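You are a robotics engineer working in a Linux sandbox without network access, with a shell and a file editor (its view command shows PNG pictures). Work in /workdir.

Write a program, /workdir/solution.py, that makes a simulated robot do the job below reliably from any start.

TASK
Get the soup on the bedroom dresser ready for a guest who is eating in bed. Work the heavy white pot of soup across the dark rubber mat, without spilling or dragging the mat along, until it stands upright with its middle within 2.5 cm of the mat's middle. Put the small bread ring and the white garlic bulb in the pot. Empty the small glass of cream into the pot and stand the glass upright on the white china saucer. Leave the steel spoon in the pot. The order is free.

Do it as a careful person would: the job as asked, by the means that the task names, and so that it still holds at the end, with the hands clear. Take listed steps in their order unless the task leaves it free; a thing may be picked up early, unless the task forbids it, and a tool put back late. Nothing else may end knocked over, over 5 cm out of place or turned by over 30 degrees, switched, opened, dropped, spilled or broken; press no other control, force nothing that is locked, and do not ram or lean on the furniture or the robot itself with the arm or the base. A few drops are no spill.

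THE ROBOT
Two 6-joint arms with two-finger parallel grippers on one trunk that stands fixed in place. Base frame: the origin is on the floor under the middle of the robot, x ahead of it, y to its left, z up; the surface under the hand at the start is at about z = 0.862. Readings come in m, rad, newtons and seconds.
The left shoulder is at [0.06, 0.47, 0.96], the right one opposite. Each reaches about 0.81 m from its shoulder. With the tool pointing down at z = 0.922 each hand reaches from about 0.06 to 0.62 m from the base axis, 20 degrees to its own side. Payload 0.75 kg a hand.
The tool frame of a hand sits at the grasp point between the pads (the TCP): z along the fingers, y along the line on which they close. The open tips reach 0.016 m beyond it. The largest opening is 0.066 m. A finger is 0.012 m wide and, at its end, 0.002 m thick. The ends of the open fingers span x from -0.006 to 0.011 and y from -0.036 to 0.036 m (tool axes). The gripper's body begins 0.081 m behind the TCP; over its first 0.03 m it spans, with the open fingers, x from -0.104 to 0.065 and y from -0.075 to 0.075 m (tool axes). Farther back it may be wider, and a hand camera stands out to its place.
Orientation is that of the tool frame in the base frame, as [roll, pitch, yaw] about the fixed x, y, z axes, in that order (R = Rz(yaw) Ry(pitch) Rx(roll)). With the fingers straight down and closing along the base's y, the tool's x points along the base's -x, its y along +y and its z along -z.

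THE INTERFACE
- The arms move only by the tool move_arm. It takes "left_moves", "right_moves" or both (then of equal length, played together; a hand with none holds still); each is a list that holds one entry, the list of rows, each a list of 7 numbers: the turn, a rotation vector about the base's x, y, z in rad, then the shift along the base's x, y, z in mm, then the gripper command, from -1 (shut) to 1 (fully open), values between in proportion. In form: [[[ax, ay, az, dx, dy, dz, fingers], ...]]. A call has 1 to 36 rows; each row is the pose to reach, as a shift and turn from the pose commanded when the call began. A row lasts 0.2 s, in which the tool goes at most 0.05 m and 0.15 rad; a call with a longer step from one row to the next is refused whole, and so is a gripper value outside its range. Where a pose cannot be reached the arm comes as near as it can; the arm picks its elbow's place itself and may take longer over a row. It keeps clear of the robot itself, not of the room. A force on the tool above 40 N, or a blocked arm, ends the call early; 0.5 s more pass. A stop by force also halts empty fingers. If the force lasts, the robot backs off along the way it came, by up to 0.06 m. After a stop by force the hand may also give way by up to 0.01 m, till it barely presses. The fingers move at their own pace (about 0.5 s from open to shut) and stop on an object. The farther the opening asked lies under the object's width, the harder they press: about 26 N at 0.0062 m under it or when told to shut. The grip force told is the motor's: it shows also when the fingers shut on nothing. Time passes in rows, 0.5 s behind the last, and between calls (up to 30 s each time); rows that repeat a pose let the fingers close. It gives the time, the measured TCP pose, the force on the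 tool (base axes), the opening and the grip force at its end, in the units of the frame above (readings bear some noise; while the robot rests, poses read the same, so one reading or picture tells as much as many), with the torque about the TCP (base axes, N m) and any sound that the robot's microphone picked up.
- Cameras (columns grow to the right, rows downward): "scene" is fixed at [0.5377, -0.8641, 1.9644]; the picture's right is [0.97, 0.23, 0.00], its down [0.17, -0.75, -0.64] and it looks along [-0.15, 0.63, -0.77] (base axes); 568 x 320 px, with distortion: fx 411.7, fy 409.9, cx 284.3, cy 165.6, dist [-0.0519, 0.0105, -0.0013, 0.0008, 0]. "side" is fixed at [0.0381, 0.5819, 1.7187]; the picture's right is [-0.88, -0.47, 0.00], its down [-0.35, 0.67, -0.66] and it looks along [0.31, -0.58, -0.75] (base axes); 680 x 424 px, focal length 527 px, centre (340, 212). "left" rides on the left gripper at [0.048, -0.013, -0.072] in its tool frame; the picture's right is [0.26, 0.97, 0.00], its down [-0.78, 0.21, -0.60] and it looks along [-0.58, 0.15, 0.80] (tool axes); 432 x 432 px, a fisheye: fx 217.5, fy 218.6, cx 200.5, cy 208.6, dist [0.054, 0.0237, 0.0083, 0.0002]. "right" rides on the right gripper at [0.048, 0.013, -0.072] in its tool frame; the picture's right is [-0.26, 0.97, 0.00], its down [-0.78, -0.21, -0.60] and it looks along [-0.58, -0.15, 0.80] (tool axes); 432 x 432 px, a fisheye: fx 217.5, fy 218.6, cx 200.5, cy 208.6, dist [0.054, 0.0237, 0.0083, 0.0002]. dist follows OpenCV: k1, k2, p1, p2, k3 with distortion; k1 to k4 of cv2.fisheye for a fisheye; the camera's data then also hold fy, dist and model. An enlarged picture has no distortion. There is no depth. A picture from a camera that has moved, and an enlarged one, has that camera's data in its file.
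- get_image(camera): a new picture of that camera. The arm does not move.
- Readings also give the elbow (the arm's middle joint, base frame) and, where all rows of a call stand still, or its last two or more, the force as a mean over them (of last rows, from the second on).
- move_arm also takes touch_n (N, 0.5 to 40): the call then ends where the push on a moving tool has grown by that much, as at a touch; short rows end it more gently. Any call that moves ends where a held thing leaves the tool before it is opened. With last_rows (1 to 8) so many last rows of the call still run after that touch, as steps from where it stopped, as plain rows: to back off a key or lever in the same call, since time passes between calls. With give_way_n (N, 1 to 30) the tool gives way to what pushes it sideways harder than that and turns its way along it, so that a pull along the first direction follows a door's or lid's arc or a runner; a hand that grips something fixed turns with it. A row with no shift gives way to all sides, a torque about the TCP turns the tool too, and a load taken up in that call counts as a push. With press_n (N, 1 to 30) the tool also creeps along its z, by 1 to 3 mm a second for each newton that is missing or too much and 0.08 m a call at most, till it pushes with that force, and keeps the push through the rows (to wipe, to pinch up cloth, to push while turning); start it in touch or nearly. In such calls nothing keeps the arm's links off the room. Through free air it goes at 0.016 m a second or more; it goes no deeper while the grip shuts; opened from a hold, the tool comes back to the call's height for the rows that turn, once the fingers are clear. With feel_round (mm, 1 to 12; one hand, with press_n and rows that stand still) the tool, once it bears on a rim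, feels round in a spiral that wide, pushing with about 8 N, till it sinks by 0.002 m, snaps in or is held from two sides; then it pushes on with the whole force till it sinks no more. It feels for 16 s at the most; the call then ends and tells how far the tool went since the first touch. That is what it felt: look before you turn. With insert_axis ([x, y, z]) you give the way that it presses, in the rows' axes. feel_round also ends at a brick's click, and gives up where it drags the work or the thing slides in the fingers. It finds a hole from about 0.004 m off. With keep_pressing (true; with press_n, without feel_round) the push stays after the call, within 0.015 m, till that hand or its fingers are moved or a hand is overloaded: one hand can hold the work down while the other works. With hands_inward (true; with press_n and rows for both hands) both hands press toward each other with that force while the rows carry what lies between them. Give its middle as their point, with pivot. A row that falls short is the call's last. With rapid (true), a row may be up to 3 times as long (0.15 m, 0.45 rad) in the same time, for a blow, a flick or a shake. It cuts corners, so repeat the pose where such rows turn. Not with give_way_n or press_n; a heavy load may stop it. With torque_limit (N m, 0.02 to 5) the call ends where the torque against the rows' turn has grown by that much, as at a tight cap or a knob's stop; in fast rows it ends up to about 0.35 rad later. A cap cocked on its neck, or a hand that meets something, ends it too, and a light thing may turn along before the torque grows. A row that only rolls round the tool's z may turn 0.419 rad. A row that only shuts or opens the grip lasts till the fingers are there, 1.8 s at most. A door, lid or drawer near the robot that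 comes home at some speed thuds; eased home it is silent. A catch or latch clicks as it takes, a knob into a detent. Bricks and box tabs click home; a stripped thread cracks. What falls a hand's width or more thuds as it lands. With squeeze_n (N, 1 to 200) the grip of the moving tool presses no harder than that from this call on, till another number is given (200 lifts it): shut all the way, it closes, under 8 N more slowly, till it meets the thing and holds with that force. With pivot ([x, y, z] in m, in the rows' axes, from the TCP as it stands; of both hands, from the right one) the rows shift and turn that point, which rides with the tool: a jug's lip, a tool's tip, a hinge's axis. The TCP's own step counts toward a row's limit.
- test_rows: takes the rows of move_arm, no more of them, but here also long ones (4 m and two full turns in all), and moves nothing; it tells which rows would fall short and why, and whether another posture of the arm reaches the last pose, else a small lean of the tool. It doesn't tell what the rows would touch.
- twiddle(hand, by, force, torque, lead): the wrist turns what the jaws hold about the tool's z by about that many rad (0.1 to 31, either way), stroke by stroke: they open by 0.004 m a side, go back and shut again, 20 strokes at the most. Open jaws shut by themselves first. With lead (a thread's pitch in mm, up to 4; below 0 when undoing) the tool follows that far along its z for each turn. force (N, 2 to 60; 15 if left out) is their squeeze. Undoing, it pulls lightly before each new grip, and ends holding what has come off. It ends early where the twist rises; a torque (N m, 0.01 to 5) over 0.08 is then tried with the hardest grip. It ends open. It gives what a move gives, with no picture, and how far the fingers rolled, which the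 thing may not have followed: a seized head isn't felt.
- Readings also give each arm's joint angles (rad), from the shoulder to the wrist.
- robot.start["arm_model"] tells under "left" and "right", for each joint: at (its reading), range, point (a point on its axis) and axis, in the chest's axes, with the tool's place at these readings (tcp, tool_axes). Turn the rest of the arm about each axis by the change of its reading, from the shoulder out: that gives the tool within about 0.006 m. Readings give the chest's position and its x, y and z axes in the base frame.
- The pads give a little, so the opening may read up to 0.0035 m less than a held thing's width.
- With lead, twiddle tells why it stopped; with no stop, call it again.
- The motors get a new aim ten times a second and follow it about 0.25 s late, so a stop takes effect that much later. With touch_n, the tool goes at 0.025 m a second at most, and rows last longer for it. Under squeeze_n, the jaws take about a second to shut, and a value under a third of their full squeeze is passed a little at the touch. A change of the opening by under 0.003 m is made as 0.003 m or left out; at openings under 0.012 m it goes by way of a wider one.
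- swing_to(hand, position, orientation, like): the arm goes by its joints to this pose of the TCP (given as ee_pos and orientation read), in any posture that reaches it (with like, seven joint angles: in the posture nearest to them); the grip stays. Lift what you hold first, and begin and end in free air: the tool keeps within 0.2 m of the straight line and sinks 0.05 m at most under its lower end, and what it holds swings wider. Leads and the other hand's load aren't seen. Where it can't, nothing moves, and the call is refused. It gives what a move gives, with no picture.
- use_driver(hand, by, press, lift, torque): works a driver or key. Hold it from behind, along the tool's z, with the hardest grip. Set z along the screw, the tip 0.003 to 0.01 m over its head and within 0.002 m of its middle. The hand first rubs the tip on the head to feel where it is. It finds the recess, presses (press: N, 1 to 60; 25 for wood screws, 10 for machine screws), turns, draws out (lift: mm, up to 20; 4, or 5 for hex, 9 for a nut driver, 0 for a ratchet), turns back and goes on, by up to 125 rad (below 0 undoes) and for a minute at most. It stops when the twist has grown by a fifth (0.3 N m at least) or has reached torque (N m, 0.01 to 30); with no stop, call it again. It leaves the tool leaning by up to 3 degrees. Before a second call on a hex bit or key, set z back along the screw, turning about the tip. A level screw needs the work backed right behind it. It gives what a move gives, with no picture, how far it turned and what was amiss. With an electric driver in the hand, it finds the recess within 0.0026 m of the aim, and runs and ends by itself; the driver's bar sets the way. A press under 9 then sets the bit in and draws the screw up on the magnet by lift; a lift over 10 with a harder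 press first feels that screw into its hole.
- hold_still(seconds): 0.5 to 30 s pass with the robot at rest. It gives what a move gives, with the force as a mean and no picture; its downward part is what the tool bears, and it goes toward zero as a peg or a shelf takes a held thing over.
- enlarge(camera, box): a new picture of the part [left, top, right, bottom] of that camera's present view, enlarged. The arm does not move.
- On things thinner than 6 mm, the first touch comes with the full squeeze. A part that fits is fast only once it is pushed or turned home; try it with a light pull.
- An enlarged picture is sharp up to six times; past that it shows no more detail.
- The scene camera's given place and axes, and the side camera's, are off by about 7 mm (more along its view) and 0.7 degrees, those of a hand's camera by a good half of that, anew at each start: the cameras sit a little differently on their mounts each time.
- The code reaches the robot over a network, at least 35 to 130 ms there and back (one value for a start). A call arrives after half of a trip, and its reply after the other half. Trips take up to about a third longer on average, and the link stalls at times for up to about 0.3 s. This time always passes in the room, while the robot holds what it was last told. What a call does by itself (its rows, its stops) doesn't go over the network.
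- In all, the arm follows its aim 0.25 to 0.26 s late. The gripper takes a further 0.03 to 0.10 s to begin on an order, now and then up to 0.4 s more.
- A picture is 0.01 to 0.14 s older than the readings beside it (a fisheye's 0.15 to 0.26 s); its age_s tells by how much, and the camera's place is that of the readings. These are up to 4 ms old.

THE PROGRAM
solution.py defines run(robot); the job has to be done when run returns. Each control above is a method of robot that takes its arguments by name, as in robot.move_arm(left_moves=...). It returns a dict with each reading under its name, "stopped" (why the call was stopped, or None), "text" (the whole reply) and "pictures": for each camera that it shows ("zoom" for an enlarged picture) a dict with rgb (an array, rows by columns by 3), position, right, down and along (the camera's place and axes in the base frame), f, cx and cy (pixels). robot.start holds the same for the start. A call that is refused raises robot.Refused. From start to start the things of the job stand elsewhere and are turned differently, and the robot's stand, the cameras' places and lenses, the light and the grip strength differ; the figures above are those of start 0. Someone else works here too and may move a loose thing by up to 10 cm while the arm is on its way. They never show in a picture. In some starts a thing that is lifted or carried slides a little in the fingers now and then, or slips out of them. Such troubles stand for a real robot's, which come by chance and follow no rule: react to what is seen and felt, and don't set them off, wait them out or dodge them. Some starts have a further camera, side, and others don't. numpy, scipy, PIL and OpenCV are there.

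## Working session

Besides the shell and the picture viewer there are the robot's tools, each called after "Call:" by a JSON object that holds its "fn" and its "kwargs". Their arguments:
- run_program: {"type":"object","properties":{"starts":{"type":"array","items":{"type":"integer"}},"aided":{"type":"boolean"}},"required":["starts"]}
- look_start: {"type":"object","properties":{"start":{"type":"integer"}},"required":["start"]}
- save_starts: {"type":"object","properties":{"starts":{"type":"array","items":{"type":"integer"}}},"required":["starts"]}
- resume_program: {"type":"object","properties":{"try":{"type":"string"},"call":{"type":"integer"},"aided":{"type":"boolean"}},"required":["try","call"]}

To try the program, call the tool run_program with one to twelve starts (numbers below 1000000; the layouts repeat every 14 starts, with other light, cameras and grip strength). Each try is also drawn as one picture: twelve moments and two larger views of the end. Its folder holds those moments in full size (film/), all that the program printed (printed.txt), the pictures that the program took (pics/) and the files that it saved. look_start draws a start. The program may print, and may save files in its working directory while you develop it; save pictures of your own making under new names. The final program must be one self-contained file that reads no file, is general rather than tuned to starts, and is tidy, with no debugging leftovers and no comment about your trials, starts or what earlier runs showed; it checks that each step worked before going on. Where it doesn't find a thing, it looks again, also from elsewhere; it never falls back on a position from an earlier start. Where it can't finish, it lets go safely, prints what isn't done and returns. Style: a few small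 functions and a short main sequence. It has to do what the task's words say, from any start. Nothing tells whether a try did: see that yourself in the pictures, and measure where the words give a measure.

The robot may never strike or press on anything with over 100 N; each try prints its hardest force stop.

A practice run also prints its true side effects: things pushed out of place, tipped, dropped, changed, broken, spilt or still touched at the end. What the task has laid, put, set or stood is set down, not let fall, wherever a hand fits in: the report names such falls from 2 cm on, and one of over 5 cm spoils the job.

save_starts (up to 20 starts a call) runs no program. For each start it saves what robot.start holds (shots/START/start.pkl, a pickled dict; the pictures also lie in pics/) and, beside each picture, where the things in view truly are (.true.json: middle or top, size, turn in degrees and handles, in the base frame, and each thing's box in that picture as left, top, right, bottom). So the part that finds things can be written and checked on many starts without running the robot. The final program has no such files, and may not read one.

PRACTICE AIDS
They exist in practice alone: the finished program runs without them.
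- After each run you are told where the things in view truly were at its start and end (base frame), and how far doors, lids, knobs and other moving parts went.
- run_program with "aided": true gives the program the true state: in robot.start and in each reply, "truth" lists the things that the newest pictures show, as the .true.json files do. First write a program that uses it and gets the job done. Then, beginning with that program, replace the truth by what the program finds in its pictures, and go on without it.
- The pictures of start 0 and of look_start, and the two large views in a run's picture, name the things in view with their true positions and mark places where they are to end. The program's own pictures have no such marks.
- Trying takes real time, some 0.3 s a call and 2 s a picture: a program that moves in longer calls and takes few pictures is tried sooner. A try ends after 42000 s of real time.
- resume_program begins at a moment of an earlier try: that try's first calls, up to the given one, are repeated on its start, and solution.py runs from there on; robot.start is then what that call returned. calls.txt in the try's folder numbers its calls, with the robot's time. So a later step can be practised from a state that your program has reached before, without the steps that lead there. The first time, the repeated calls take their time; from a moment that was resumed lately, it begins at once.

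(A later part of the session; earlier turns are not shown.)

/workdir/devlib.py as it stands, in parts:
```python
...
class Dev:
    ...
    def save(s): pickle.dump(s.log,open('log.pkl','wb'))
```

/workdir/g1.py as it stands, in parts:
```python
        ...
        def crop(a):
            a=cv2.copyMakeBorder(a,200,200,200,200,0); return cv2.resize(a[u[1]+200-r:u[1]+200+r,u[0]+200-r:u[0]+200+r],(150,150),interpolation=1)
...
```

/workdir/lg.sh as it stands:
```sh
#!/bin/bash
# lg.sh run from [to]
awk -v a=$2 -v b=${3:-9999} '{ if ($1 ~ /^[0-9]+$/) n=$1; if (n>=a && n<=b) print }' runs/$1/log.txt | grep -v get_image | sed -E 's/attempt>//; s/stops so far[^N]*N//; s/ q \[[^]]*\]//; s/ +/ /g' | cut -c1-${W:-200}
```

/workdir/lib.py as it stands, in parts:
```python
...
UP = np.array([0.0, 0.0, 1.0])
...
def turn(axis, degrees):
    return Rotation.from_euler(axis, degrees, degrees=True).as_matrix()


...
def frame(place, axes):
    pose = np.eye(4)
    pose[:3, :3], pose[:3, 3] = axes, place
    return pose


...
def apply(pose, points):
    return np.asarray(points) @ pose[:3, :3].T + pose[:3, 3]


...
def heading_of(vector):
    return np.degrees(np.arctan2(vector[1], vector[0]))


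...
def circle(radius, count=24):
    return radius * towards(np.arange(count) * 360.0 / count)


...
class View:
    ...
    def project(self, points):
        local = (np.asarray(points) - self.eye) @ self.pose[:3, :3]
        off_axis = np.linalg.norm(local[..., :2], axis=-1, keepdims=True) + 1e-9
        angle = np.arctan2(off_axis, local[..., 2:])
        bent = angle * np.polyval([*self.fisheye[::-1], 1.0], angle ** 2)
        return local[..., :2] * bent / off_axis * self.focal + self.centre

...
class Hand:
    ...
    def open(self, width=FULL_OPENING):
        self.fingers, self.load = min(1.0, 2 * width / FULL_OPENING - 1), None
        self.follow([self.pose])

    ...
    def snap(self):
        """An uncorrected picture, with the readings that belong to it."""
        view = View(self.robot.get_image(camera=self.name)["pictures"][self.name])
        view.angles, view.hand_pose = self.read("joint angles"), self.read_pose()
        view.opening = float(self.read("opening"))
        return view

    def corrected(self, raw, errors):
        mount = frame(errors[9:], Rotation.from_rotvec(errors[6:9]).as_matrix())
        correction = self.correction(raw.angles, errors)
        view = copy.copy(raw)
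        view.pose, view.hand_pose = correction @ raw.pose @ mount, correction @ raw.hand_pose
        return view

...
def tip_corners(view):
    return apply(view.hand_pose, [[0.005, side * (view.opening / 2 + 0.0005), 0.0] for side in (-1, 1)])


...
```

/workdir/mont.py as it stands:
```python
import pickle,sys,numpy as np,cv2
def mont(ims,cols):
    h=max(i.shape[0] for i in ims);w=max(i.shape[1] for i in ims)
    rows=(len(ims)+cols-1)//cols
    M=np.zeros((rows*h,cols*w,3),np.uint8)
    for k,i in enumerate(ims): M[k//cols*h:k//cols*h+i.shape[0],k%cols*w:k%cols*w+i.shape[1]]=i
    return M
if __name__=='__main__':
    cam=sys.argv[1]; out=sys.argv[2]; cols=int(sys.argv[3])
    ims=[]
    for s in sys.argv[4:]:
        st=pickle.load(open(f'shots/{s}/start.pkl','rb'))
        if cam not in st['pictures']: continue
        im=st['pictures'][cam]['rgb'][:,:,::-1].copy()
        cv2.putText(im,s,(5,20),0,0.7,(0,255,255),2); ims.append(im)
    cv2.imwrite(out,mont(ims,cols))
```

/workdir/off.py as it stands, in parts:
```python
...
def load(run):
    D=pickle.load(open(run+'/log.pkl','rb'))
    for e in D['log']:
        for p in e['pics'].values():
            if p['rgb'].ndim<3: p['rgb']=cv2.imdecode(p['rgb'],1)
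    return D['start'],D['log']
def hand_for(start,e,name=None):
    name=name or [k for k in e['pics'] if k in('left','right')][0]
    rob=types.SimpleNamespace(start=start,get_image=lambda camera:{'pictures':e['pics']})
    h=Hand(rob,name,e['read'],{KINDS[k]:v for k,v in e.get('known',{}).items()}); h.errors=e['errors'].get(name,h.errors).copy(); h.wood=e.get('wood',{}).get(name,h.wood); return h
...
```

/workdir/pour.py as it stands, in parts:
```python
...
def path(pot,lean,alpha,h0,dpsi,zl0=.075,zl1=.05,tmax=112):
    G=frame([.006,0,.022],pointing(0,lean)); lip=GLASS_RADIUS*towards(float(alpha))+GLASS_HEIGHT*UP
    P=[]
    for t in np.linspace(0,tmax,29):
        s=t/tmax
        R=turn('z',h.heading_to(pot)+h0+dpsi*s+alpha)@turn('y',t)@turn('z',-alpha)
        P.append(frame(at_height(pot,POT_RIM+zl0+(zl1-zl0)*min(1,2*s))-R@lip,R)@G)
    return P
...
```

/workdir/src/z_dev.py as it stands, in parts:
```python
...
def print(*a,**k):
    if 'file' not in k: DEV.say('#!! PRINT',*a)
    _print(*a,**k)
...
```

```bash
cd /workdir && W=260 ./lg.sh 017_start47 30 | cut -c1-260; ls runs/017_start47/pics | grep left.png | tr '\n' ' '; cat runs/016_start47/pics/054_left.json;  cat runs/016_start47/pics/063_left.json
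```

```text
30 63.9 calibrate>park>travel>_mv1 l 10 d [-36.0, 85.4, 98.3] tip [0.2517 0.3525 1.1538] e [2, 3, -6] F [-8.9, 3.9, -12.7] o 0.0661 0.1
31 67.5 look_round>travel>_mv1 l 15 d [-51.3, -49.9, 0.7] tip [0.2009 0.2993 1.1594] e [1, -1, -1] F [1.9, -0.8, 4.9] o 0.0661 0.0
# locate humidifier 0.64 [0.5042 0.3458] 0.0 err [10. -4.] z 1.009 yaw -90.0 tilt 0
33 70.2 look_round>sightings>travel>_mv1 l 9 d [70.0, -131.2, 7.6] tip [0.2676 0.1676 1.1648] e [-2, -2, 5] F [-6.6, 10.9, -9.5] o 0.0661 0.1
# locate pot 0.96 [ 0.4322 -0.0244] 0.0 err [12. -4.] z 0.908 yaw 0.0 tilt 0
# locate saucer 0.70 [0.5322 0.1433] 0.0 err [22. -7.] z 0.872 yaw -90.0 tilt 0
# locate glass 0.77 [0.3211 0.145 ] 0.0 err [12. -4.] z 0.89 yaw -27.0 tilt 0
37 72.2 take_glass>open>_mv1 l 1 d [0.0, 0.0, 0.0] tip [0.2676 0.1675 1.1648] e [0, 0, 0] F [-6.2, 11.4, -10.5] o 0.0661 0.1
#G {'centre': [0.309, 0.149, 0.89], 'yaw': -27.0, 'tilt': 0, 'foot_top_z': [0.862, 0.917]}
39 75.2 take_glass>look_closely>travel>_mv1 l 11 d [54.1, -23.3, -155.9] tip [0.3253 0.1414 1.0187] e [0, 1, 2] F [0.4, -1.1, 7.0] o 0.0661 0.1
#G {'centre': [0.309, 0.149, 0.89], 'yaw': -27.0, 'tilt': 0, 'foot_top_z': [0.862, 0.917]}
41 77.5 take_glass>look_closely>travel>settle>_mv1 l 7 d [-4.2, 4.1, -67.5] tip [0.3209 0.1451 0.9506] e [-4, 5, -8] F [0.8, -1.1, 8.1] o 0.0661 0.1
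#G {'centre': [0.309, 0.149, 0.89], 'yaw': -27.0, 'tilt': 0, 'foot_top_z': [0.862, 0.917]}
43 78.9 take_glass>look_closely>travel>settle>_mv1 l 3 d [0.7, -0.7, -19.2] tip [0.3223 0.1444 0.9311] e [-3, 4, -8] F [-0.2, -1.9, 6.2] o 0.0661 0.1
#G {'centre': [0.309, 0.149, 0.89], 'yaw': -27.0, 'tilt': 0, 'foot_top_z': [0.862, 0.917]}
# locate glass 0.72 [0.3194 0.1417] 0.0 err [10. -7.] z 0.89 yaw -27.0 tilt 0
46 80.5 take_glass>hover>settle>_mv1 l 3 d [1.5, -8.3, -2.9] tip [0.3228 0.1401 0.9248] e [0, 3, -4] F [-5.4, 8.6, 1.7] o 0.0661 0.0
#G {'centre': [0.309, 0.149, 0.89], 'yaw': -27.0, 'tilt': 0, 'foot_top_z': [0.862, 0.917]}
# locate glass 0.74 [0.3194 0.1417] 0.0 err [10. -7.] z 0.89 yaw -27.0 tilt 0
49 82.4 take_glass>grasp_glass>settle>_mv1 l 4 d [-4.5, 4.4, -30.1] tip [0.3212 0.142 0.8983] e [-2, 4, -6] F [0.7, -0.5, 6.8] o 0.0661 0.0
#G {'centre': [0.309, 0.149, 0.89], 'yaw': -27.0, 'tilt': 0, 'foot_top_z': [0.862, 0.917]}
51 84.0 take_glass>grasp_glass>settle>_mv1 l 4 d [-1.2, -1.1, -20.3] tip [0.3198 0.1406 0.8779] e [-3, 4, -6] F [1.9, -0.6, 6.3] o 0.0661 0.0
#G {'centre': [0.309, 0.149, 0.89], 'yaw': -27.0, 'tilt': 0, 'foot_top_z': [0.862, 0.917]}
53 85.5 take_glass>grasp_glass>settle>_mv1 l 3 d [6.2, -7.2, 15.8] tip [0.3221 0.1372 0.8812] e [-1, 0, -3] F [-2.8, 4.5, -8.1] o 0.0661 0.0
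#G {'centre': [0.309, 0.149, 0.89], 'yaw': -27.0, 'tilt': 0, 'foot_top_z': [0.862, 0.917]}
55 87.6 take_glass>grasp_glass>grasp>shut>_mv1 l 3 d [0.0, 0.0, 0.0] tip [0.3226 0.1372 0.8813] e [0, 0, 0] F [-1.4, 2.9, 0.0] o 0.0369 24.5
#G {'centre': [0.307, 0.148, 0.89], 'yaw': -29.0, 'tilt': 1, 'foot_top_z': [0.862, 0.918]}
57 89.7 take_glass>grasp_glass>grasp>lift>_mv1 l 6 d [0.2, -0.3, 33.0] tip [0.3216 0.1374 0.9065] e [-1, 0, -5] F [0.0, -0.3, -11.6] o 0.0369 24.7
#G {'centre': [0.306, 0.148, 0.916], 'yaw': -29.0, 'tilt': 1, 'foot_top_z': [0.888, 0.944]}
60 92.7 look_at_pot>look_closely>travel>lift>_mv1 l 10 d [0.0, 0.0, 110.5] tip [0.3238 0.1318 1.0166] e [2, -6, 0] F [1.5, -1.5, -10.4] o 0.0369 25.3
#G {'centre': [0.309, 0.143, 1.026], 'yaw': -29.0, 'tilt': 1, 'foot_top_z': [0.998, 1.054]}
62 96.2 look_at_pot>look_closely>travel>_mv1 l 13 d [76.1, -133.5, 18.0] tip [ 0.3982 -0.0013 1.047 ] e [1, -5, 1] F [-12.4, 20.1, -9.9] o 0.0369 25.3
#G {'centre': [0.383, 0.009, 1.055], 'yaw': -17.0, 'tilt': 1, 'foot_top_z': [1.027, 1.083]}
# locate pot 0.95 [ 0.4267 -0.0244] 0.0 err [ 7. -4.] z 0.908 yaw 0.0 tilt 0
000_left.png 023_left.png 026_left.png 028_left.png 031_left.png 033_left.png 036_left.png 040_left.png 042_left.png 043_left.png 044_left.png 046_left.png 049_left.png 051_left.png 053_left.png 054_left.png 057_left.png 058_left.png 060_left.png 062_left.png 064_left.png 067_left.png 069_left.png 070_left.png 073_left.png 075_left.png 076_left.png {"position": [0.2578, 0.2063, 0.9771], "right": [0.6174, 0.781, -0.0943], "down": [0.4231, -0.2287, 0.8767], "along": [0.663, -0.5812, -0.4717], "f": 217.5, "cx": 200.5, "cy": 208.6, "fy": 218.6, "dist": [0.054, 0.0237, 0.0083, 0.0002], "model": "fisheye", "age_s": 0.198}{"position": [0.3223, 0.0515, 1.0974], "right": [0.4189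, 0.9041, -0.0847], "down": [0.4429, -0.1221, 0.8882], "along": [0.7927, -0.4096, -0.4516], "f": 217.5, "cx": 200.5, "cy": 208.6, "fy": 218.6, "dist": [0.054, 0.0237, 0.0083, 0.0002], "model": "fisheye", "age_s": 0.192}
```

```bash
cd /workdir && cat > solution.py <<'E'
def run(robot):
    s=robot.start
    print({k:v for k,v in s.items() if k.startswith('left') or k in('t','stopped')})
    r=robot.get_image(camera='left')
    print([{k:v for k,v in t.items() if k!='box'} for t in r['truth'] if t['name']=='small glass'])
    r=robot.get_image(camera='side')
    r=robot.get_image(camera='right')
E
```

```text
(no output)
```

Call:
{"fn": "resume_program", "kwargs": {"try": "016_start47", "call": 47, "aided": true}}

```text
start 47: the program ran to its end; ended at 85 s after 3 calls; force stops 0; side effects: small glass is still touched; picture: runs/018_start47/film.png
truly, at the start (base frame, m): small enamel pot middle [0.42, -0.02, 0.908], turned 0.0 degrees; bar mat middle [0.42, -0.1, 0.864], turned -90.0 degrees; hard bread ring middle [0.435, -0.364, 0.867], turned -1.0 degrees; small pot top [0.42, -0.02, 0.87], turned 0.0 degrees; garlic middle [0.362, -0.414, 0.882], turned -105.0 degrees; small glass middle [0.309, 0.149, 0.89], turned -27.0 degrees; saucer top [0.51, 0.15, 0.866], turned -90.0 degrees; soup spoon middle [0.591, -0.117, 0.866], turned -90.0 degrees; humidifier dial middle [0.375, 0.37, 0.906], turned to 0.0 degrees (shut 0.0, open 90.0); lid middle [0.6, 0.5, 1.055], turned -90.0 degrees; air humidifier middle [0.494, 0.35, 1.009], turned -90.0 degrees; bottle of soft water middle [0.6, 0.5, 0.961], turned -90.0 degrees; radio volume knob middle [0.599, -0.349, 1.445], turned to 0.0 degrees (shut 0.0, open 270.0); battery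 charger middle [0.525, -0.35, 0.877], turned -90.0 degrees; battery charger left spring contact middle [0.566, -0.331, 0.888], slid to -0.0 (shut 0.0, open 0.004); radio tuning knob middle [0.599, -0.389, 1.445], turned to 0.0 degrees (shut 0.0, open 270.0)
truly, at the end (base frame, m): small enamel pot middle [0.42, -0.02, 0.908], turned 0.0 degrees; bar mat middle [0.42, -0.1, 0.864], turned -90.0 degrees; hard bread ring middle [0.435, -0.364, 0.867], turned -1.0 degrees; small pot top [0.42, -0.02, 0.87], turned 0.0 degrees; garlic middle [0.362, -0.414, 0.882], turned -105.0 degrees; small glass middle [0.307, 0.148, 0.89], turned -29.0 degrees; saucer top [0.51, 0.15, 0.866], turned -90.0 degrees; soup spoon middle [0.591, -0.117, 0.866], turned -90.0 degrees; saucer middle [0.51, 0.15, 0.872], turned -90.0 degrees; left dresser top drawer middle [0.423, 0.195, 0.705], slid to 0.0 (shut 0.0, open 0.3); humidifier dial middle [0.375, 0.37, 0.906], turned to 0.0 degrees (shut 0.0, open 90.0); air humidifier middle [0.494, 0.35, 1.009], turned -90.0 degrees; air humidifier cord middle [0.668, 0.278, 0.899]; battery charger middle [0.525, -0.35, 0.877], turned -90.0 degrees; battery charger middle spring contact middle [0.566, -0.35, 0.888], slid to -0.0 (shut 0.0, open 0.004); battery charger right spring contact middle [0.566, -0.369, 0.888], slid to -0.0 (shut 0.0, open 0.004)
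truly, parts that move: humidifier dial turns from 0 (shut) to 90 (open) degrees: 0 at the start, 0 to 0 on the way, 0 at the end; radio volume knob turns from 0 (shut) to 270 (open) degrees: 0 at the start, 0 to 0 on the way, 0 at the end; battery charger left spring contact slides from 0 (shut) to 4 (open) mm: -0 at the start, -0 to -0 on the way, -0 at the end; radio tuning knob turns from 0 (shut) to 270 (open) degrees: 0 at the start, 0 to 0 on the way, 0 at the end; battery charger middle spring contact slides from 0 (shut) to 4 (open) mm: -0 at the start, -0 to -0 on the way, -0 at the end; battery charger right spring contact slides from 0 (shut) to 4 (open) mm: -0 at the start, -0 to -0 on the way, -0 at the end; left dresser top drawer slides from 0 (shut) to 300 (open) mm: 0 at the start, 0 to 0 on the way, 0 at the end
{'stopped': None, 't': 84.2, 'left_ee_pos': [0.3134, 0.1554, 0.8892], 'left_orientation': [3.126, 0.448, 2.234], 'left_wrist_force': [-1.0, -0.1, 4.9], 'left_mean force': [0.05, -0.22, 5.96], 'left_torque': [-0.18, -0.14, -0.05], 'left_opening': 0.0372, 'left_finger_force': 24.6, 'left_joint angles': [0.899, 0.073, 0.0, 2.164, -0.028, 0.456, 0.016], 'left_elbow': [0.1108, 0.4061, 1.2549], "left joints allow a turn about the tool's z of": [2.967, -2.967]}
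[{'name': 'small glass', 'centre': [0.307, 0.148, 0.89], 'size': [0.046, 0.046, 0.055], 'yaw': -29.0, 'tilt': 0, 'foot_top_z': [0.862, 0.918]}]
```

Call:
{"fn": "resume_program", "kwargs": {"try": "016_start47", "call": 48, "aided": true}}

```text
start 47: the program ran to its end; ended at 86 s after 3 calls; force stops 0; side effects: small glass is still touched; picture: runs/019_start47/film.png
truly, at the start (base frame, m): small enamel pot middle [0.42, -0.02, 0.908], turned 0.0 degrees; bar mat middle [0.42, -0.1, 0.864], turned -90.0 degrees; hard bread ring middle [0.435, -0.364, 0.867], turned -1.0 degrees; small pot top [0.42, -0.02, 0.87], turned 0.0 degrees; garlic middle [0.362, -0.414, 0.882], turned -105.0 degrees; small glass middle [0.309, 0.149, 0.89], turned -27.0 degrees; saucer top [0.51, 0.15, 0.866], turned -90.0 degrees; soup spoon middle [0.591, -0.117, 0.866], turned -90.0 degrees; humidifier dial middle [0.375, 0.37, 0.906], turned to 0.0 degrees (shut 0.0, open 90.0); lid middle [0.6, 0.5, 1.055], turned -90.0 degrees; air humidifier middle [0.494, 0.35, 1.009], turned -90.0 degrees; bottle of soft water middle [0.6, 0.5, 0.961], turned -90.0 degrees; radio volume knob middle [0.599, -0.349, 1.445], turned to 0.0 degrees (shut 0.0, open 270.0); battery charger middle [0.525, -0.35, 0.877], turned -90.0 degrees; battery charger left spring contact middle [0.566, -0.331, 0.888], slid to -0.0 (shut 0.0, open 0.004); radio tuning knob middle [0.599, -0.389, 1.445], turned to 0.0 degrees (shut 0.0, open 270.0)
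truly, at the end (base frame, m): small enamel pot middle [0.42, -0.02, 0.908], turned 0.0 degrees; bar mat middle [0.42, -0.1, 0.864], turned -90.0 degrees; hard bread ring middle [0.435, -0.364, 0.867], turned -1.0 degrees; small pot top [0.42, -0.02, 0.87], turned 0.0 degrees; garlic middle [0.362, -0.414, 0.882], turned -105.0 degrees; small glass middle [0.307, 0.148, 0.916], turned -29.0 degrees; saucer top [0.51, 0.15, 0.866], turned -90.0 degrees; soup spoon middle [0.591, -0.117, 0.866], turned -90.0 degrees; saucer middle [0.51, 0.15, 0.872], turned -90.0 degrees; humidifier dial middle [0.375, 0.37, 0.906], turned to 0.0 degrees (shut 0.0, open 90.0); left dresser top drawer middle [0.423, 0.195, 0.705], slid to 0.0 (shut 0.0, open 0.3); air humidifier middle [0.494, 0.35, 1.009], turned -90.0 degrees; air humidifier cord middle [0.668, 0.278, 0.899]; battery charger middle [0.525, -0.35, 0.877], turned -90.0 degrees; air humidifier plug middle [0.716, 0.25, 1.032], turned -90.0 degrees; battery charger middle spring contact middle [0.566, -0.35, 0.888], slid to -0.0 (shut 0.0, open 0.004)
truly, parts that move: humidifier dial turns from 0 (shut) to 90 (open) degrees: 0 at the start, 0 to 0 on the way, 0 at the end; radio volume knob turns from 0 (shut) to 270 (open) degrees: 0 at the start, 0 to 0 on the way, 0 at the end; battery charger left spring contact slides from 0 (shut) to 4 (open) mm: -0 at the start, -0 to -0 on the way, -0 at the end; radio tuning knob turns from 0 (shut) to 270 (open) degrees: 0 at the start, 0 to 0 on the way, 0 at the end; left dresser top drawer slides from 0 (shut) to 300 (open) mm: 0 at the start, 0 to 0 on the way, 0 at the end; battery charger middle spring contact slides from 0 (shut) to 4 (open) mm: -0 at the start, -0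 to -0 on the way, -0 at the end; battery charger right spring contact slides from 0 (shut) to 4 (open) mm: -0 at the start, -0 to -0 on the way, -0 at the end
{'stopped': None, 't': 86.0, 'left_ee_pos': [0.3131, 0.1556, 0.9153], 'left_orientation': [3.126, 0.44, 2.236], 'left_wrist_force': [-0.7, -1.7, -11.5], 'left_torque': [-0.24, -0.28, 0.0], 'left_opening': 0.0372, 'left_finger_force': 25.1, 'left_joint angles': [0.899, 0.023, 0.0, 2.121, -0.024, 0.56, 0.014], 'left_elbow': [0.1008, 0.4181, 1.2589], "left joints allow a turn about the tool's z of": [2.967, -2.967]}
[{'name': 'small glass', 'centre': [0.307, 0.148, 0.916], 'size': [0.046, 0.046, 0.055], 'yaw': -29.0, 'tilt': 1, 'foot_top_z': [0.888, 0.944]}]
```

Call:
{"fn": "resume_program", "kwargs": {"try": "016_start47", "call": 49, "aided": true}}

```text
start 47: the program ran to its end; ended at 89 s after 3 calls; force stops 0; side effects: small glass is still touched; picture: runs/020_start47/film.png
truly, at the start (base frame, m): small enamel pot middle [0.42, -0.02, 0.908], turned 0.0 degrees; bar mat middle [0.42, -0.1, 0.864], turned -90.0 degrees; hard bread ring middle [0.435, -0.364, 0.867], turned -1.0 degrees; small pot top [0.42, -0.02, 0.87], turned 0.0 degrees; garlic middle [0.362, -0.414, 0.882], turned -105.0 degrees; small glass middle [0.309, 0.149, 0.89], turned -27.0 degrees; saucer top [0.51, 0.15, 0.866], turned -90.0 degrees; soup spoon middle [0.591, -0.117, 0.866], turned -90.0 degrees; humidifier dial middle [0.375, 0.37, 0.906], turned to 0.0 degrees (shut 0.0, open 90.0); lid middle [0.6, 0.5, 1.055], turned -90.0 degrees; air humidifier middle [0.494, 0.35, 1.009], turned -90.0 degrees; bottle of soft water middle [0.6, 0.5, 0.961], turned -90.0 degrees; radio volume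 knob middle [0.599, -0.349, 1.445], turned to 0.0 degrees (shut 0.0, open 270.0); battery charger middle [0.525, -0.35, 0.877], turned -90.0 degrees; battery charger left spring contact middle [0.566, -0.331, 0.888], slid to -0.0 (shut 0.0, open 0.004); radio tuning knob middle [0.599, -0.389, 1.445], turned to 0.0 degrees (shut 0.0, open 270.0)
truly, at the end (base frame, m): small enamel pot middle [0.42, -0.02, 0.908], turned 0.0 degrees; bar mat middle [0.42, -0.1, 0.864], turned -90.0 degrees; hard bread ring middle [0.435, -0.364, 0.867], turned -1.0 degrees; small pot top [0.42, -0.02, 0.87], turned 0.0 degrees; garlic middle [0.362, -0.414, 0.882], turned -105.0 degrees; small glass middle [0.309, 0.144, 1.025], turned -29.0 degrees; saucer top [0.51, 0.15, 0.866], turned -90.0 degrees; soup spoon middle [0.591, -0.117, 0.866], turned -90.0 degrees; saucer middle [0.51, 0.15, 0.872], turned -90.0 degrees; humidifier dial middle [0.375, 0.37, 0.906], turned to 0.0 degrees (shut 0.0, open 90.0); air humidifier middle [0.494, 0.35, 1.009], turned -90.0 degrees; left dresser top drawer middle [0.423, 0.195, 0.705], slid to 0.0 (shut 0.0, open 0.3); air humidifier cord middle [0.668, 0.278, 0.899]; battery charger middle [0.525, -0.35, 0.877], turned -90.0 degrees; air humidifier plug middle [0.716, 0.25, 1.032], turned -90.0 degrees; battery charger middle spring contact middle [0.566, -0.35, 0.888], slid to -0.0 (shut 0.0, open 0.004)
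truly, parts that move: humidifier dial turns from 0 (shut) to 90 (open) degrees: 0 at the start, 0 to 0 on the way, 0 at the end; radio volume knob turns from 0 (shut) to 270 (open) degrees: 0 at the start, 0 to 0 on the way, 0 at the end; battery charger left spring contact slides from 0 (shut) to 4 (open) mm: -0 at the start, -0 to -0 on the way, -0 at the end; radio tuning knob turns from 0 (shut) to 270 (open) degrees: 0 at the start, 0 to 0 on the way, 0 at the end; left dresser top drawer slides from 0 (shut) to 300 (open) mm: 0 at the start, 0 to 0 on the way, 0 at the end; battery charger middle spring contact slides from 0 (shut) to 4 (open) mm: -0 at the start, -0 to -0 on the way, -0 at the end; battery charger right spring contact slides from 0 (shut) to 4 (open) mm: -0 at the start, -0 to -0 on the way, -0 at the end
{'stopped': None, 't': 88.6, 'left_ee_pos': [0.3162, 0.1517, 1.0238], 'left_orientation': [3.126, 0.438, 2.236], 'left_wrist_force': [0.0, -2.4, -10.1], 'left_torque': [-0.22, -0.3, 0.03], 'left_opening': 0.0372, 'left_finger_force': 25.1, 'left_joint angles': [0.899, -0.098, 0.0, 1.869, -0.016, 0.932, 0.003], 'left_elbow': [0.0788, 0.4471, 1.2639], "left joints allow a turn about the tool's z of": [2.967, -2.967]}
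[{'name': 'small glass', 'centre': [0.309, 0.144, 1.025], 'size': [0.046, 0.046, 0.055], 'yaw': -29.0, 'tilt': 1, 'foot_top_z': [0.997, 1.053]}]
```

Call:
{"fn": "resume_program", "kwargs": {"try": "016_start47", "call": 50, "aided": true}}

```text
start 47: the program ran to its end; ended at 92 s after 3 calls; force stops 0; side effects: small glass is still touched; picture: runs/021_start47/film.png
truly, at the start (base frame, m): small enamel pot middle [0.42, -0.02, 0.908], turned 0.0 degrees; bar mat middle [0.42, -0.1, 0.864], turned -90.0 degrees; hard bread ring middle [0.435, -0.364, 0.867], turned -1.0 degrees; small pot top [0.42, -0.02, 0.87], turned 0.0 degrees; garlic middle [0.362, -0.414, 0.882], turned -105.0 degrees; small glass middle [0.309, 0.149, 0.89], turned -27.0 degrees; saucer top [0.51, 0.15, 0.866], turned -90.0 degrees; soup spoon middle [0.591, -0.117, 0.866], turned -90.0 degrees; humidifier dial middle [0.375, 0.37, 0.906], turned to 0.0 degrees (shut 0.0, open 90.0); lid middle [0.6, 0.5, 1.055], turned -90.0 degrees; air humidifier middle [0.494, 0.35, 1.009], turned -90.0 degrees; bottle of soft water middle [0.6, 0.5, 0.961], turned -90.0 degrees; radio volume knob middle [0.599, -0.349, 1.445], turned to 0.0 degrees (shut 0.0, open 270.0); battery charger middle [0.525, -0.35, 0.877], turned -90.0 degrees; battery charger left spring contact middle [0.566, -0.331, 0.888], slid to -0.0 (shut 0.0, open 0.004); radio tuning knob middle [0.599, -0.389, 1.445], turned to 0.0 degrees (shut 0.0, open 270.0)
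truly, at the end (base frame, m): small enamel pot middle [0.42, -0.02, 0.908], turned 0.0 degrees; bar mat middle [0.42, -0.1, 0.864], turned -90.0 degrees; hard bread ring middle [0.435, -0.364, 0.867], turned -1.0 degrees; small pot top [0.42, -0.02, 0.87], turned 0.0 degrees; garlic middle [0.362, -0.414, 0.882], turned -105.0 degrees; small glass middle [0.381, 0.007, 1.054], turned -17.0 degrees; saucer top [0.51, 0.15, 0.866], turned -90.0 degrees; soup spoon middle [0.591, -0.117, 0.866], turned -90.0 degrees; saucer middle [0.51, 0.15, 0.872], turned -90.0 degrees; air humidifier middle [0.494, 0.35, 1.009], turned -90.0 degrees; humidifier dial middle [0.375, 0.37, 0.906], turned to 0.0 degrees (shut 0.0, open 90.0); left dresser top drawer middle [0.423, 0.195, 0.705], slid to 0.0 (shut 0.0, open 0.3); air humidifier plug middle [0.716, 0.25, 1.032], turned -90.0 degrees; battery charger middle [0.525, -0.35, 0.877], turned -90.0 degrees; battery charger left spring contact middle [0.566, -0.331, 0.888], slid to -0.0 (shut 0.0, open 0.004); air humidifier cord middle [0.668, 0.278, 0.899]
truly, parts that move: humidifier dial turns from 0 (shut) to 90 (open) degrees: 0 at the start, 0 to 0 on the way, 0 at the end; radio volume knob turns from 0 (shut) to 270 (open) degrees: 0 at the start, 0 to 0 on the way, 0 at the end; battery charger left spring contact slides from 0 (shut) to 4 (open) mm: -0 at the start, -0 to -0 on the way, -0 at the end; radio tuning knob turns from 0 (shut) to 270 (open) degrees: 0 at the start, 0 to 0 on the way, 0 at the end; left dresser top drawer slides from 0 (shut) to 300 (open) mm: 0 at the start, 0 to 0 on the way, 0 at the end; battery charger middle spring contact slides from 0 (shut) to 4 (open) mm: -0 at the start, -0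 to -0 on the way, -0 at the end; battery charger right spring contact slides from 0 (shut) to 4 (open) mm: -0 at the start, -0 to -0 on the way, -0 at the end
{'stopped': None, 't': 91.9, 'left_ee_pos': [0.39, 0.0153, 1.0538], 'left_orientation': [3.112, 0.469, 2.459], 'left_wrist_force': [-12.4, 19.6, -9.7], 'left_torque': [-0.33, -0.12, -0.06], 'left_opening': 0.0372, 'left_finger_force': 25.1, 'left_joint angles': [1.004, 0.424, 0.0, 1.07, -0.183, 1.215, 0.354], 'left_elbow': [0.1558, 0.3201, 1.2089], "left joints allow a turn about the tool's z of": [3.316, -2.618]}
[{'name': 'small glass', 'centre': [0.381, 0.007, 1.054], 'size': [0.046, 0.046, 0.055], 'yaw': -17.0, 'tilt': 0, 'foot_top_z': [1.026, 1.082]}]
```

```bash
cd /workdir && ls runs/02[01]_start47/pics; python3 - <<'E'
from PIL import Image
import glob
fs=['runs/016_start47/pics/063_left.png','runs/017_start47/pics/076_left.png',sorted(glob.glob('runs/020_start47/pics/*left.png'))[-1],sorted(glob.glob('runs/021_start47/pics/*left.png'))[-1]]
W=Image.new('RGB',(640*2,640*2))
for i,f in enumerate(fs): W.paste(Image.open(f).crop((60,0,380,320)).resize((640,640),Image.LANCZOS),(640*(i%2),640*(i//2)))
W.save('/tmp/a.png')
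E
```

```text
runs/020_start47/pics:
063_left.json
063_left.png
064_side.json
064_side.png
065_right.json
065_right.png

runs/021_start47/pics:
064_left.json
064_left.png
065_side.json
065_side.png
066_right.json
066_right.png
```

View /tmp/a.png

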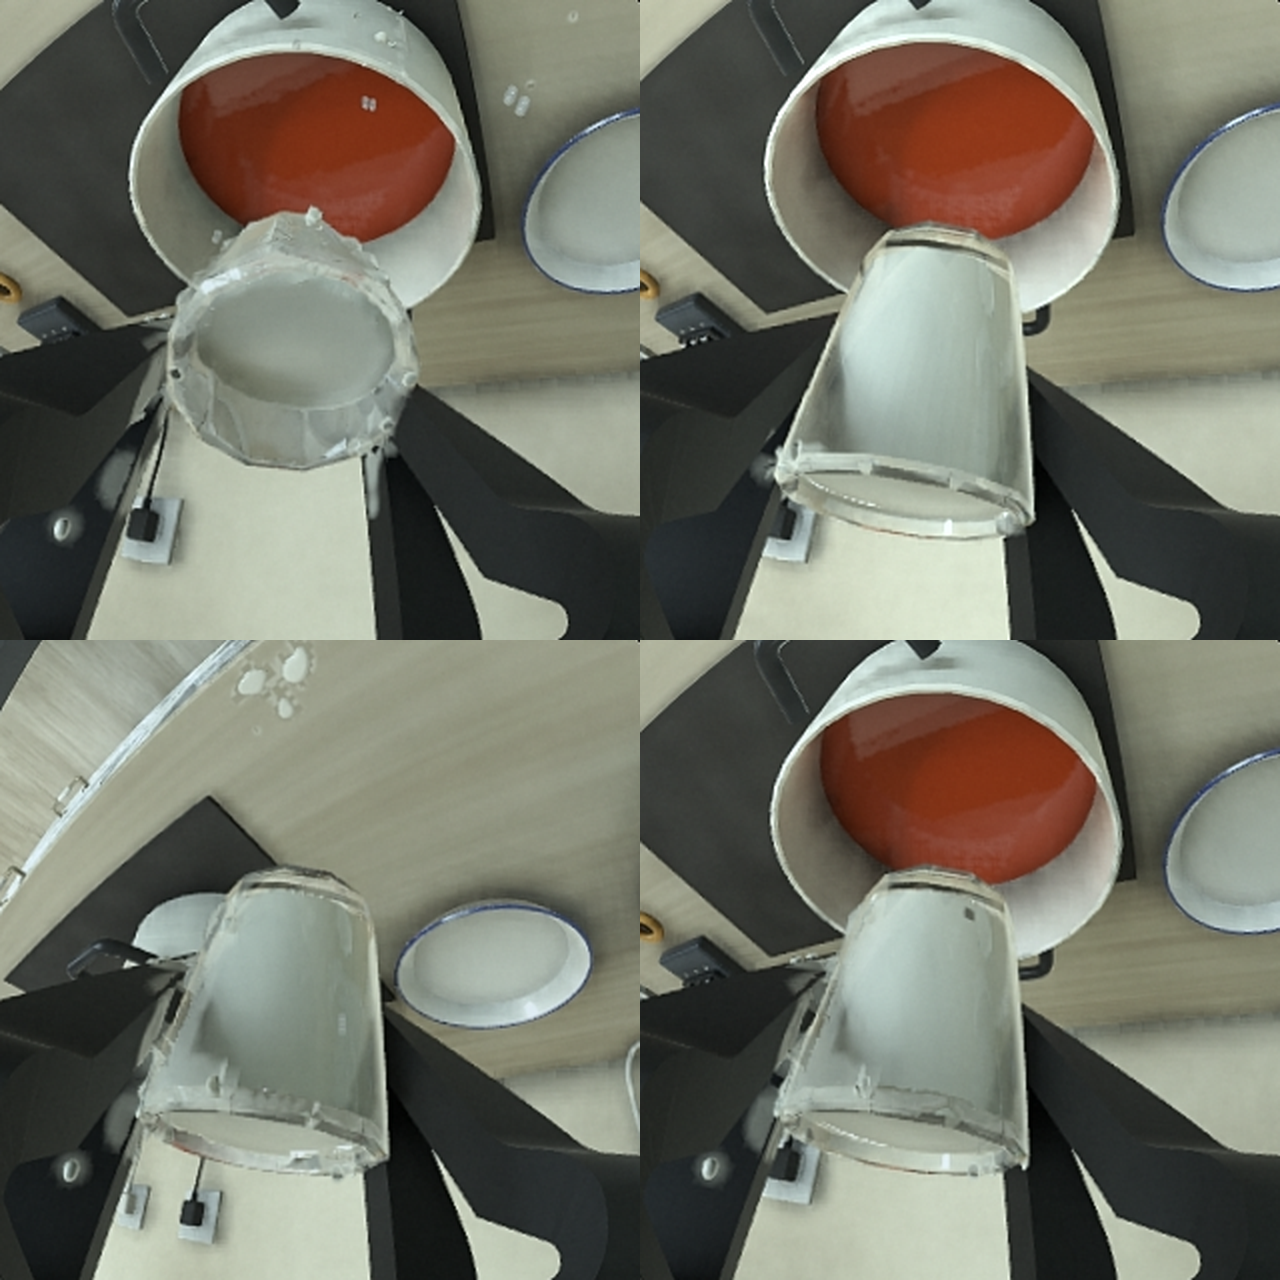

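```bash
cd /workdir && cat gr.py | head -40; for d in runs/01[2-5]_*; do echo -n "$d "; grep 'grasp_glass>grasp>shut' $d/log.txt | sed -E 's/.*tip/tip/; s/ q .*//' | head -1; done; cat off.py | head -40
```

```text
import sys,glob,pickle,numpy as np,re
from lib import *
np.set_printoptions(precision=1,suppress=True,linewidth=200)
N={'add_ring':'hard bread ring','add_garlic':'garlic'}
for d in sorted(sum([glob.glob(f'runs/{r}*') for r in sys.argv[1].split(',')],[])):
    L=pickle.load(open(d+'/log.pkl','rb')); txt={int(l.split()[0]):l for l in open(d+'/log.txt') if l[0].isdigit()}
    for m in L['moves']:
        if m['who'].endswith('shut') and m['who'].split('>')[0] in N:
            nm=N[m['who'].split('>')[0]]; l=txt[m['n']]
            tip=np.array([float(x) for x in re.search(r'tip \[([^\]]*)\]',l).group(1).split()])
            before=[e for e in L['log'] if e['n']<m['n']][-1]; after=[e for e in L['log'] if e['n']>m['n']][0]
            R=Rotation.from_euler('xyz',m['read']['right_orientation']).as_matrix(); y=unit(at_height(R[:,1],0)); x=np.cross(y,UP)
            def p(e): t=e['truth'].get(nm); return np.array(t.get('centre',t.get('top'))) if t else np.zeros(3)
            k=before['known'].get('bread ring' if 'ring' in nm else 'garlic')
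            f=lambda v:np.array([v@x,v@y])*1e3
            print(d[5:],m['n'],nm[-6:],'truth-tip',f(p(before)-tip),'known-tip',f(k[:3,3]-tip) if k is not None else '', 'z %.1f'%((tip[2]-TOP)*1e3),'lean %.0f'%np.degrees(np.arccos(-R[2,2])),'o',m['read']['right_opening'],m['read']['right_finger_force'],'moved',f(p(after)-p(before)),'dz %.0f'%((p(after)-p(before))[2]*1e3))
runs/012_start18 tip [0.3861 0.2054 0.8801] e [1, 0, 0] F [-1.1, -0.8, 4.0] o 0.039 26.8
runs/012_start24 tip [0.371  0.2134 0.8815] e [0, 0, -1] F [-0.2, -0.4, 5.2] o 0.0391 32.9
runs/012_start25 tip [0.372  0.2565 0.8807] e [1, 0, 0] F [-2.7, 4.3, 0.6] o 0.0384 33.1
runs/012_start3 tip [0.3229 0.1409 0.882 ] e [0, 0, 0] F [-0.8, 0.0, 5.8] o 0.0371 32.5
runs/013_start19 tip [0.3221 0.1396 0.8813] e [1, 0, -1] F [-3.1, 3.1, 3.0] o 0.0366 29.8
runs/013_start20 tip [0.3187 0.2709 0.8805] e [0, 0, 0] F [-1.4, 2.1, 4.7] o 0.0384 31.6
runs/013_start22 tip [0.3956 0.1473 0.883 ] e [0, 0, 1] F [3.5, -2.2, -2.5] o 0.0383 32.7
runs/013_start23 tip [0.4022 0.2511 0.8835] e [0, 0, 1] F [-2.3, 1.8, -5.1] o 0.0395 23.2
runs/014_start28 tip [0.3373 0.2621 0.8813] e [0, -1, 0] F [-1.4, 1.1, 6.2] o 0.0369 33.1
runs/014_start29 runs/014_start30 tip [0.3286 0.157  0.8828] e [0, 1, 0] F [1.7, -4.0, -1.7] o 0.038 33.1
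runs/014_start31 tip [0.3249 0.1451 0.8831] e [0, 0, 0] F [-0.6, -0.4, 5.2] o 0.0374 32.8
runs/014_start32 tip [0.3871 0.2061 0.8821] e [1, 2, 0] F [-0.7, 2.3, -5.9] o 0.0388 32.9
runs/014_start33 tip [0.3259 0.1364 0.884 ] e [0, 0, 0] F [0.2, -1.2, -3.7] o 0.0368 33.0
runs/014_start34 tip [0.3202 0.2699 0.8844] e [0, 0, 0] F [-2.9, 0.9, 0.7] o 0.0385 33.2
runs/014_start35 tip [0.3275 0.1592 0.8818] e [0, 0, 0] F [-4.0, 7.4, 0.5] o 0.0384 27.0
runs/015_start29 tip [0.3859 0.1511 0.882 ] e [0, 0, 0] F [-10.0, 10.7, 0.4] o 0.0385 25.4
runs/015_start36 tip [0.3968 0.1447 0.8858] e [0, -1, 1] F [-0.8, 0.8, -3.6] o 0.0391 21.0
runs/015_start37 tip [0.3987 0.2533 0.8807] e [0, 0, -1] F [-0.5, 1.0, 3.6] o 0.0379 32.9
runs/015_start38 tip [0.3754 0.2133 0.8853] e [1, 0, 0] F [-2.4, 3.9, 0.4] o 0.0392 23.5
runs/015_start39 tip [0.3706 0.2528 0.8817] e [0, 0, 0] F [0.1, 0.4, 5.1] o 0.0384 31.2
runs/015_start40 tip [0.3243 0.1741 0.8803] e [0, 0, 0] F [-0.4, 1.3, 6.5] o 0.0394 20.1
runs/015_start41 tip [0.3476 0.1587 0.8826] e [0, -1, 0] F [-9.8, 10.0, -0.7] o 0.0375 32.4
"""offline helpers: rebuild views from a run's log.pkl"""
import pickle,types,sys,glob
from lib import *
from mont import mont
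np.set_printoptions(precision=4,suppress=True,linewidth=200)
KINDS={k.name:k for k in globals().values() if isinstance(k,Kind)}
def load(run):
    D=pickle.load(open(run+'/log.pkl','rb'))
    for e in D['log']:
        for p in e['pics'].values():
            if p['rgb'].ndim<3: p['rgb']=cv2.imdecode(p['rgb'],1)
    return D['start'],D['log']
def hand_for(start,e,name=None):
    name=name or [k for k in e['pics'] if k in('left','right')][0]
    rob=types.SimpleNamespace(start=start,get_image=lambda camera:{'pictures':e['pics']})
    h=Hand(rob,name,e['read'],{KINDS[k]:v for k,v in e.get('known',{}).items()}); h.errors=e['errors'].get(name,h.errors).copy(); h.wood=e.get('wood',{}).get(name,h.wood); return h
def tr(e,n): t=e['truth'][n]; return np.array(t.get('centre',t.get('top')))
def bgr(a): return np.ascontiguousarray(np.where(np.isnan(a),[255,0,255],a)[...,::-1]).clip(0,255).astype(np.uint8)
def label(im,t): cv2.putText(im,str(t),(4,16),0,.5,(0,0,0),3); cv2.putText(im,str(t),(4,16),0,.5,(0,255,255),1); return im
def draw(im,v,P,col=(0,255,0)):
    for u in v.project(np.reshape(P,(-1,3))): cv2.circle(im,(int(round(u[0])),int(round(u[1]))),1,col,-1)
def save(ims,cols,f='view/a.png',k=1):
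    M=mont(ims,cols); cv2.imwrite(f,M if k==1 else cv2.resize(M,None,fx=k,fy=k,interpolation=3))
def raw(e): return np.ascontiguousarray(list(e['pics'].values())[0]['rgb'][...,::-1])
```

```bash
cd /workdir && cat > gfit.py <<'E'
from off import *
from PIL import Image
start,L=load('runs/017_start47')
e=L[-1]; h=hand_for(start,e); v=h.corrected(h.snap(),h.errors)
print('errors',np.degrees(h.errors[:9]),h.errors[9:])
H=v.hand_pose
# pixel picks in the 2x crop (x0=60)
def px(p,ox=0): return np.array([[ (x-ox)/2+60-.25,y/2-.25] for x,y in p])
good=dict(rim=px([(776,470),(830,452),(900,458),(980,482),(1033,518),(990,537),(930,537),(850,522),(795,497)],640),bot=px([(862,262),(890,232),(930,222),(980,230),(1015,262)],640))
bad=dict(rim=px([(167,350),(180,300),(230,268),(290,258),(350,268),(400,305),(419,360),(395,430),(345,462),(290,468),(235,455),(185,410)]),bot=px([(250,225),(285,211),(325,215),(360,240)]))
ims=[]
for obs,f in((good,'runs/017_start47/pics/076_left.png'),(bad,'runs/016_start47/pics/063_left.png')):
    way=heading_of(H[:3,1])-90
    def G(p): return frame(H[:3,3]+turn('z',way)@p[:3],turn('z',way)@turn('y',p[3])@turn('x',p[4]))
    def res(p):
        r=[]
        for k,(rad,z) in dict(rim=(.0228,.055),bot=(.016,0)).items():
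            P=v.project(apply(G(p),circle(rad,720)+z*UP))
            r+=list(np.linalg.norm(obs[k][:,None]-P,axis=-1).min(1))
        return np.r_[r,p[1]*500,p[4]*.5]
    best=min((least_squares(res,[-.006,0,z,t,0],x_scale=[.001,.001,.001,1,1],diff_step=1e-2) for z in(-.02,-.03) for t in(1,-10,-20)),key=lambda r:r.cost)
    p=best.x; print('bottom from tip mm',p[:3]*1e3,'tilt',p[3:],'cost',best.cost,'rim from tip',turn('z',-way)@(apply(G(p),[0,0,.055])-H[:3,3])*1e3)
    im=cv2.resize(cv2.imread(f),None,fx=2,fy=2,interpolation=3)
    for rad,z in((.0228,.055),(.016,0)):
        for u in v.project(apply(G(p),circle(rad,48)+z*UP)): cv2.circle(im,(int(2*u[0]+.5),int(2*u[1]+.5)),1,(0,255,0),-1)
    for u in v.project(tip_corners(v)): cv2.circle(im,(int(2*u[0]+.5),int(2*u[1]+.5)),3,(0,0,255),-1)
    ims.append(im[100:640,160:700])
save(ims,2,'/tmp/a.png')
E
python3 gfit.py
```

```text
errors [ 0.2049 -0.2374 -0.0809  1.3111 -3.7602 -0.6495  0.2313 -0.1005 -0.2767] [ 0.0001 -0.0002 -0.0003]
bottom from tip mm [ -9.0532  -0.1113 -16.71  ] tilt [-2.2969  0.1969] cost 29.228130713654842 rim from tip [-11.2575  -0.3003  38.2455]
bottom from tip mm [  3.9185   1.8511 -33.2563] tilt [-24.0889   1.7928] cost 18.04635781461737 rim from tip [-18.5189   0.1304  16.9294]
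```

View /tmp/a.png

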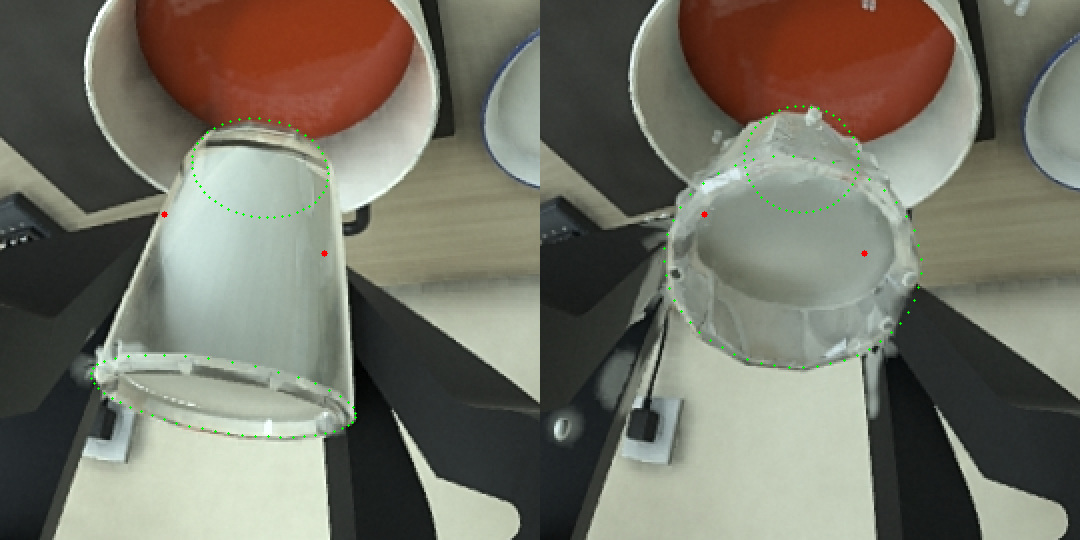

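```bash
cd /workdir && cat > gs.py <<'E'
import sys,glob,pickle,numpy as np,re,os
from lib import *
np.set_printoptions(precision=0,suppress=True,linewidth=250)
for d in sorted(sum([glob.glob(f'runs/{r}*') for r in sys.argv[1].split(',')],[])):
    if not os.path.exists(d+'/log.pkl'): continue
    try: L=pickle.load(open(d+'/log.pkl','rb'))
    except Exception as x: continue
    out=[]
    for e in L['log']:
        r=e['read']
        if 'left' in e['pics'] and r.get('left_finger_force',0)>3 and 'small glass' in e['truth']:
            R=Rotation.from_euler('xyz',r['left_orientation']).as_matrix(); t=e['truth']['small glass']
            out.append('%s t%d o%.1f'%(str(R.T@(np.array(t['centre'])-r['left_ee_pos'])*1e3).replace('.','').replace('  ',' '),t['tilt'],r['left_opening']*1e3))
    print(d[5:],' | '.join([out[0],out[1],out[2],out[-1]] if len(out)>3 else out))
E
python3 gs.py 00,01 2>&1 | tail -60
```

```text
Traceback (most recent call last):
  File "/workdir/gs.py", line 9, in <module>
    for e in L['log']:
             ~^^^^^^^
TypeError: list indices must be integers or slices, not str
```

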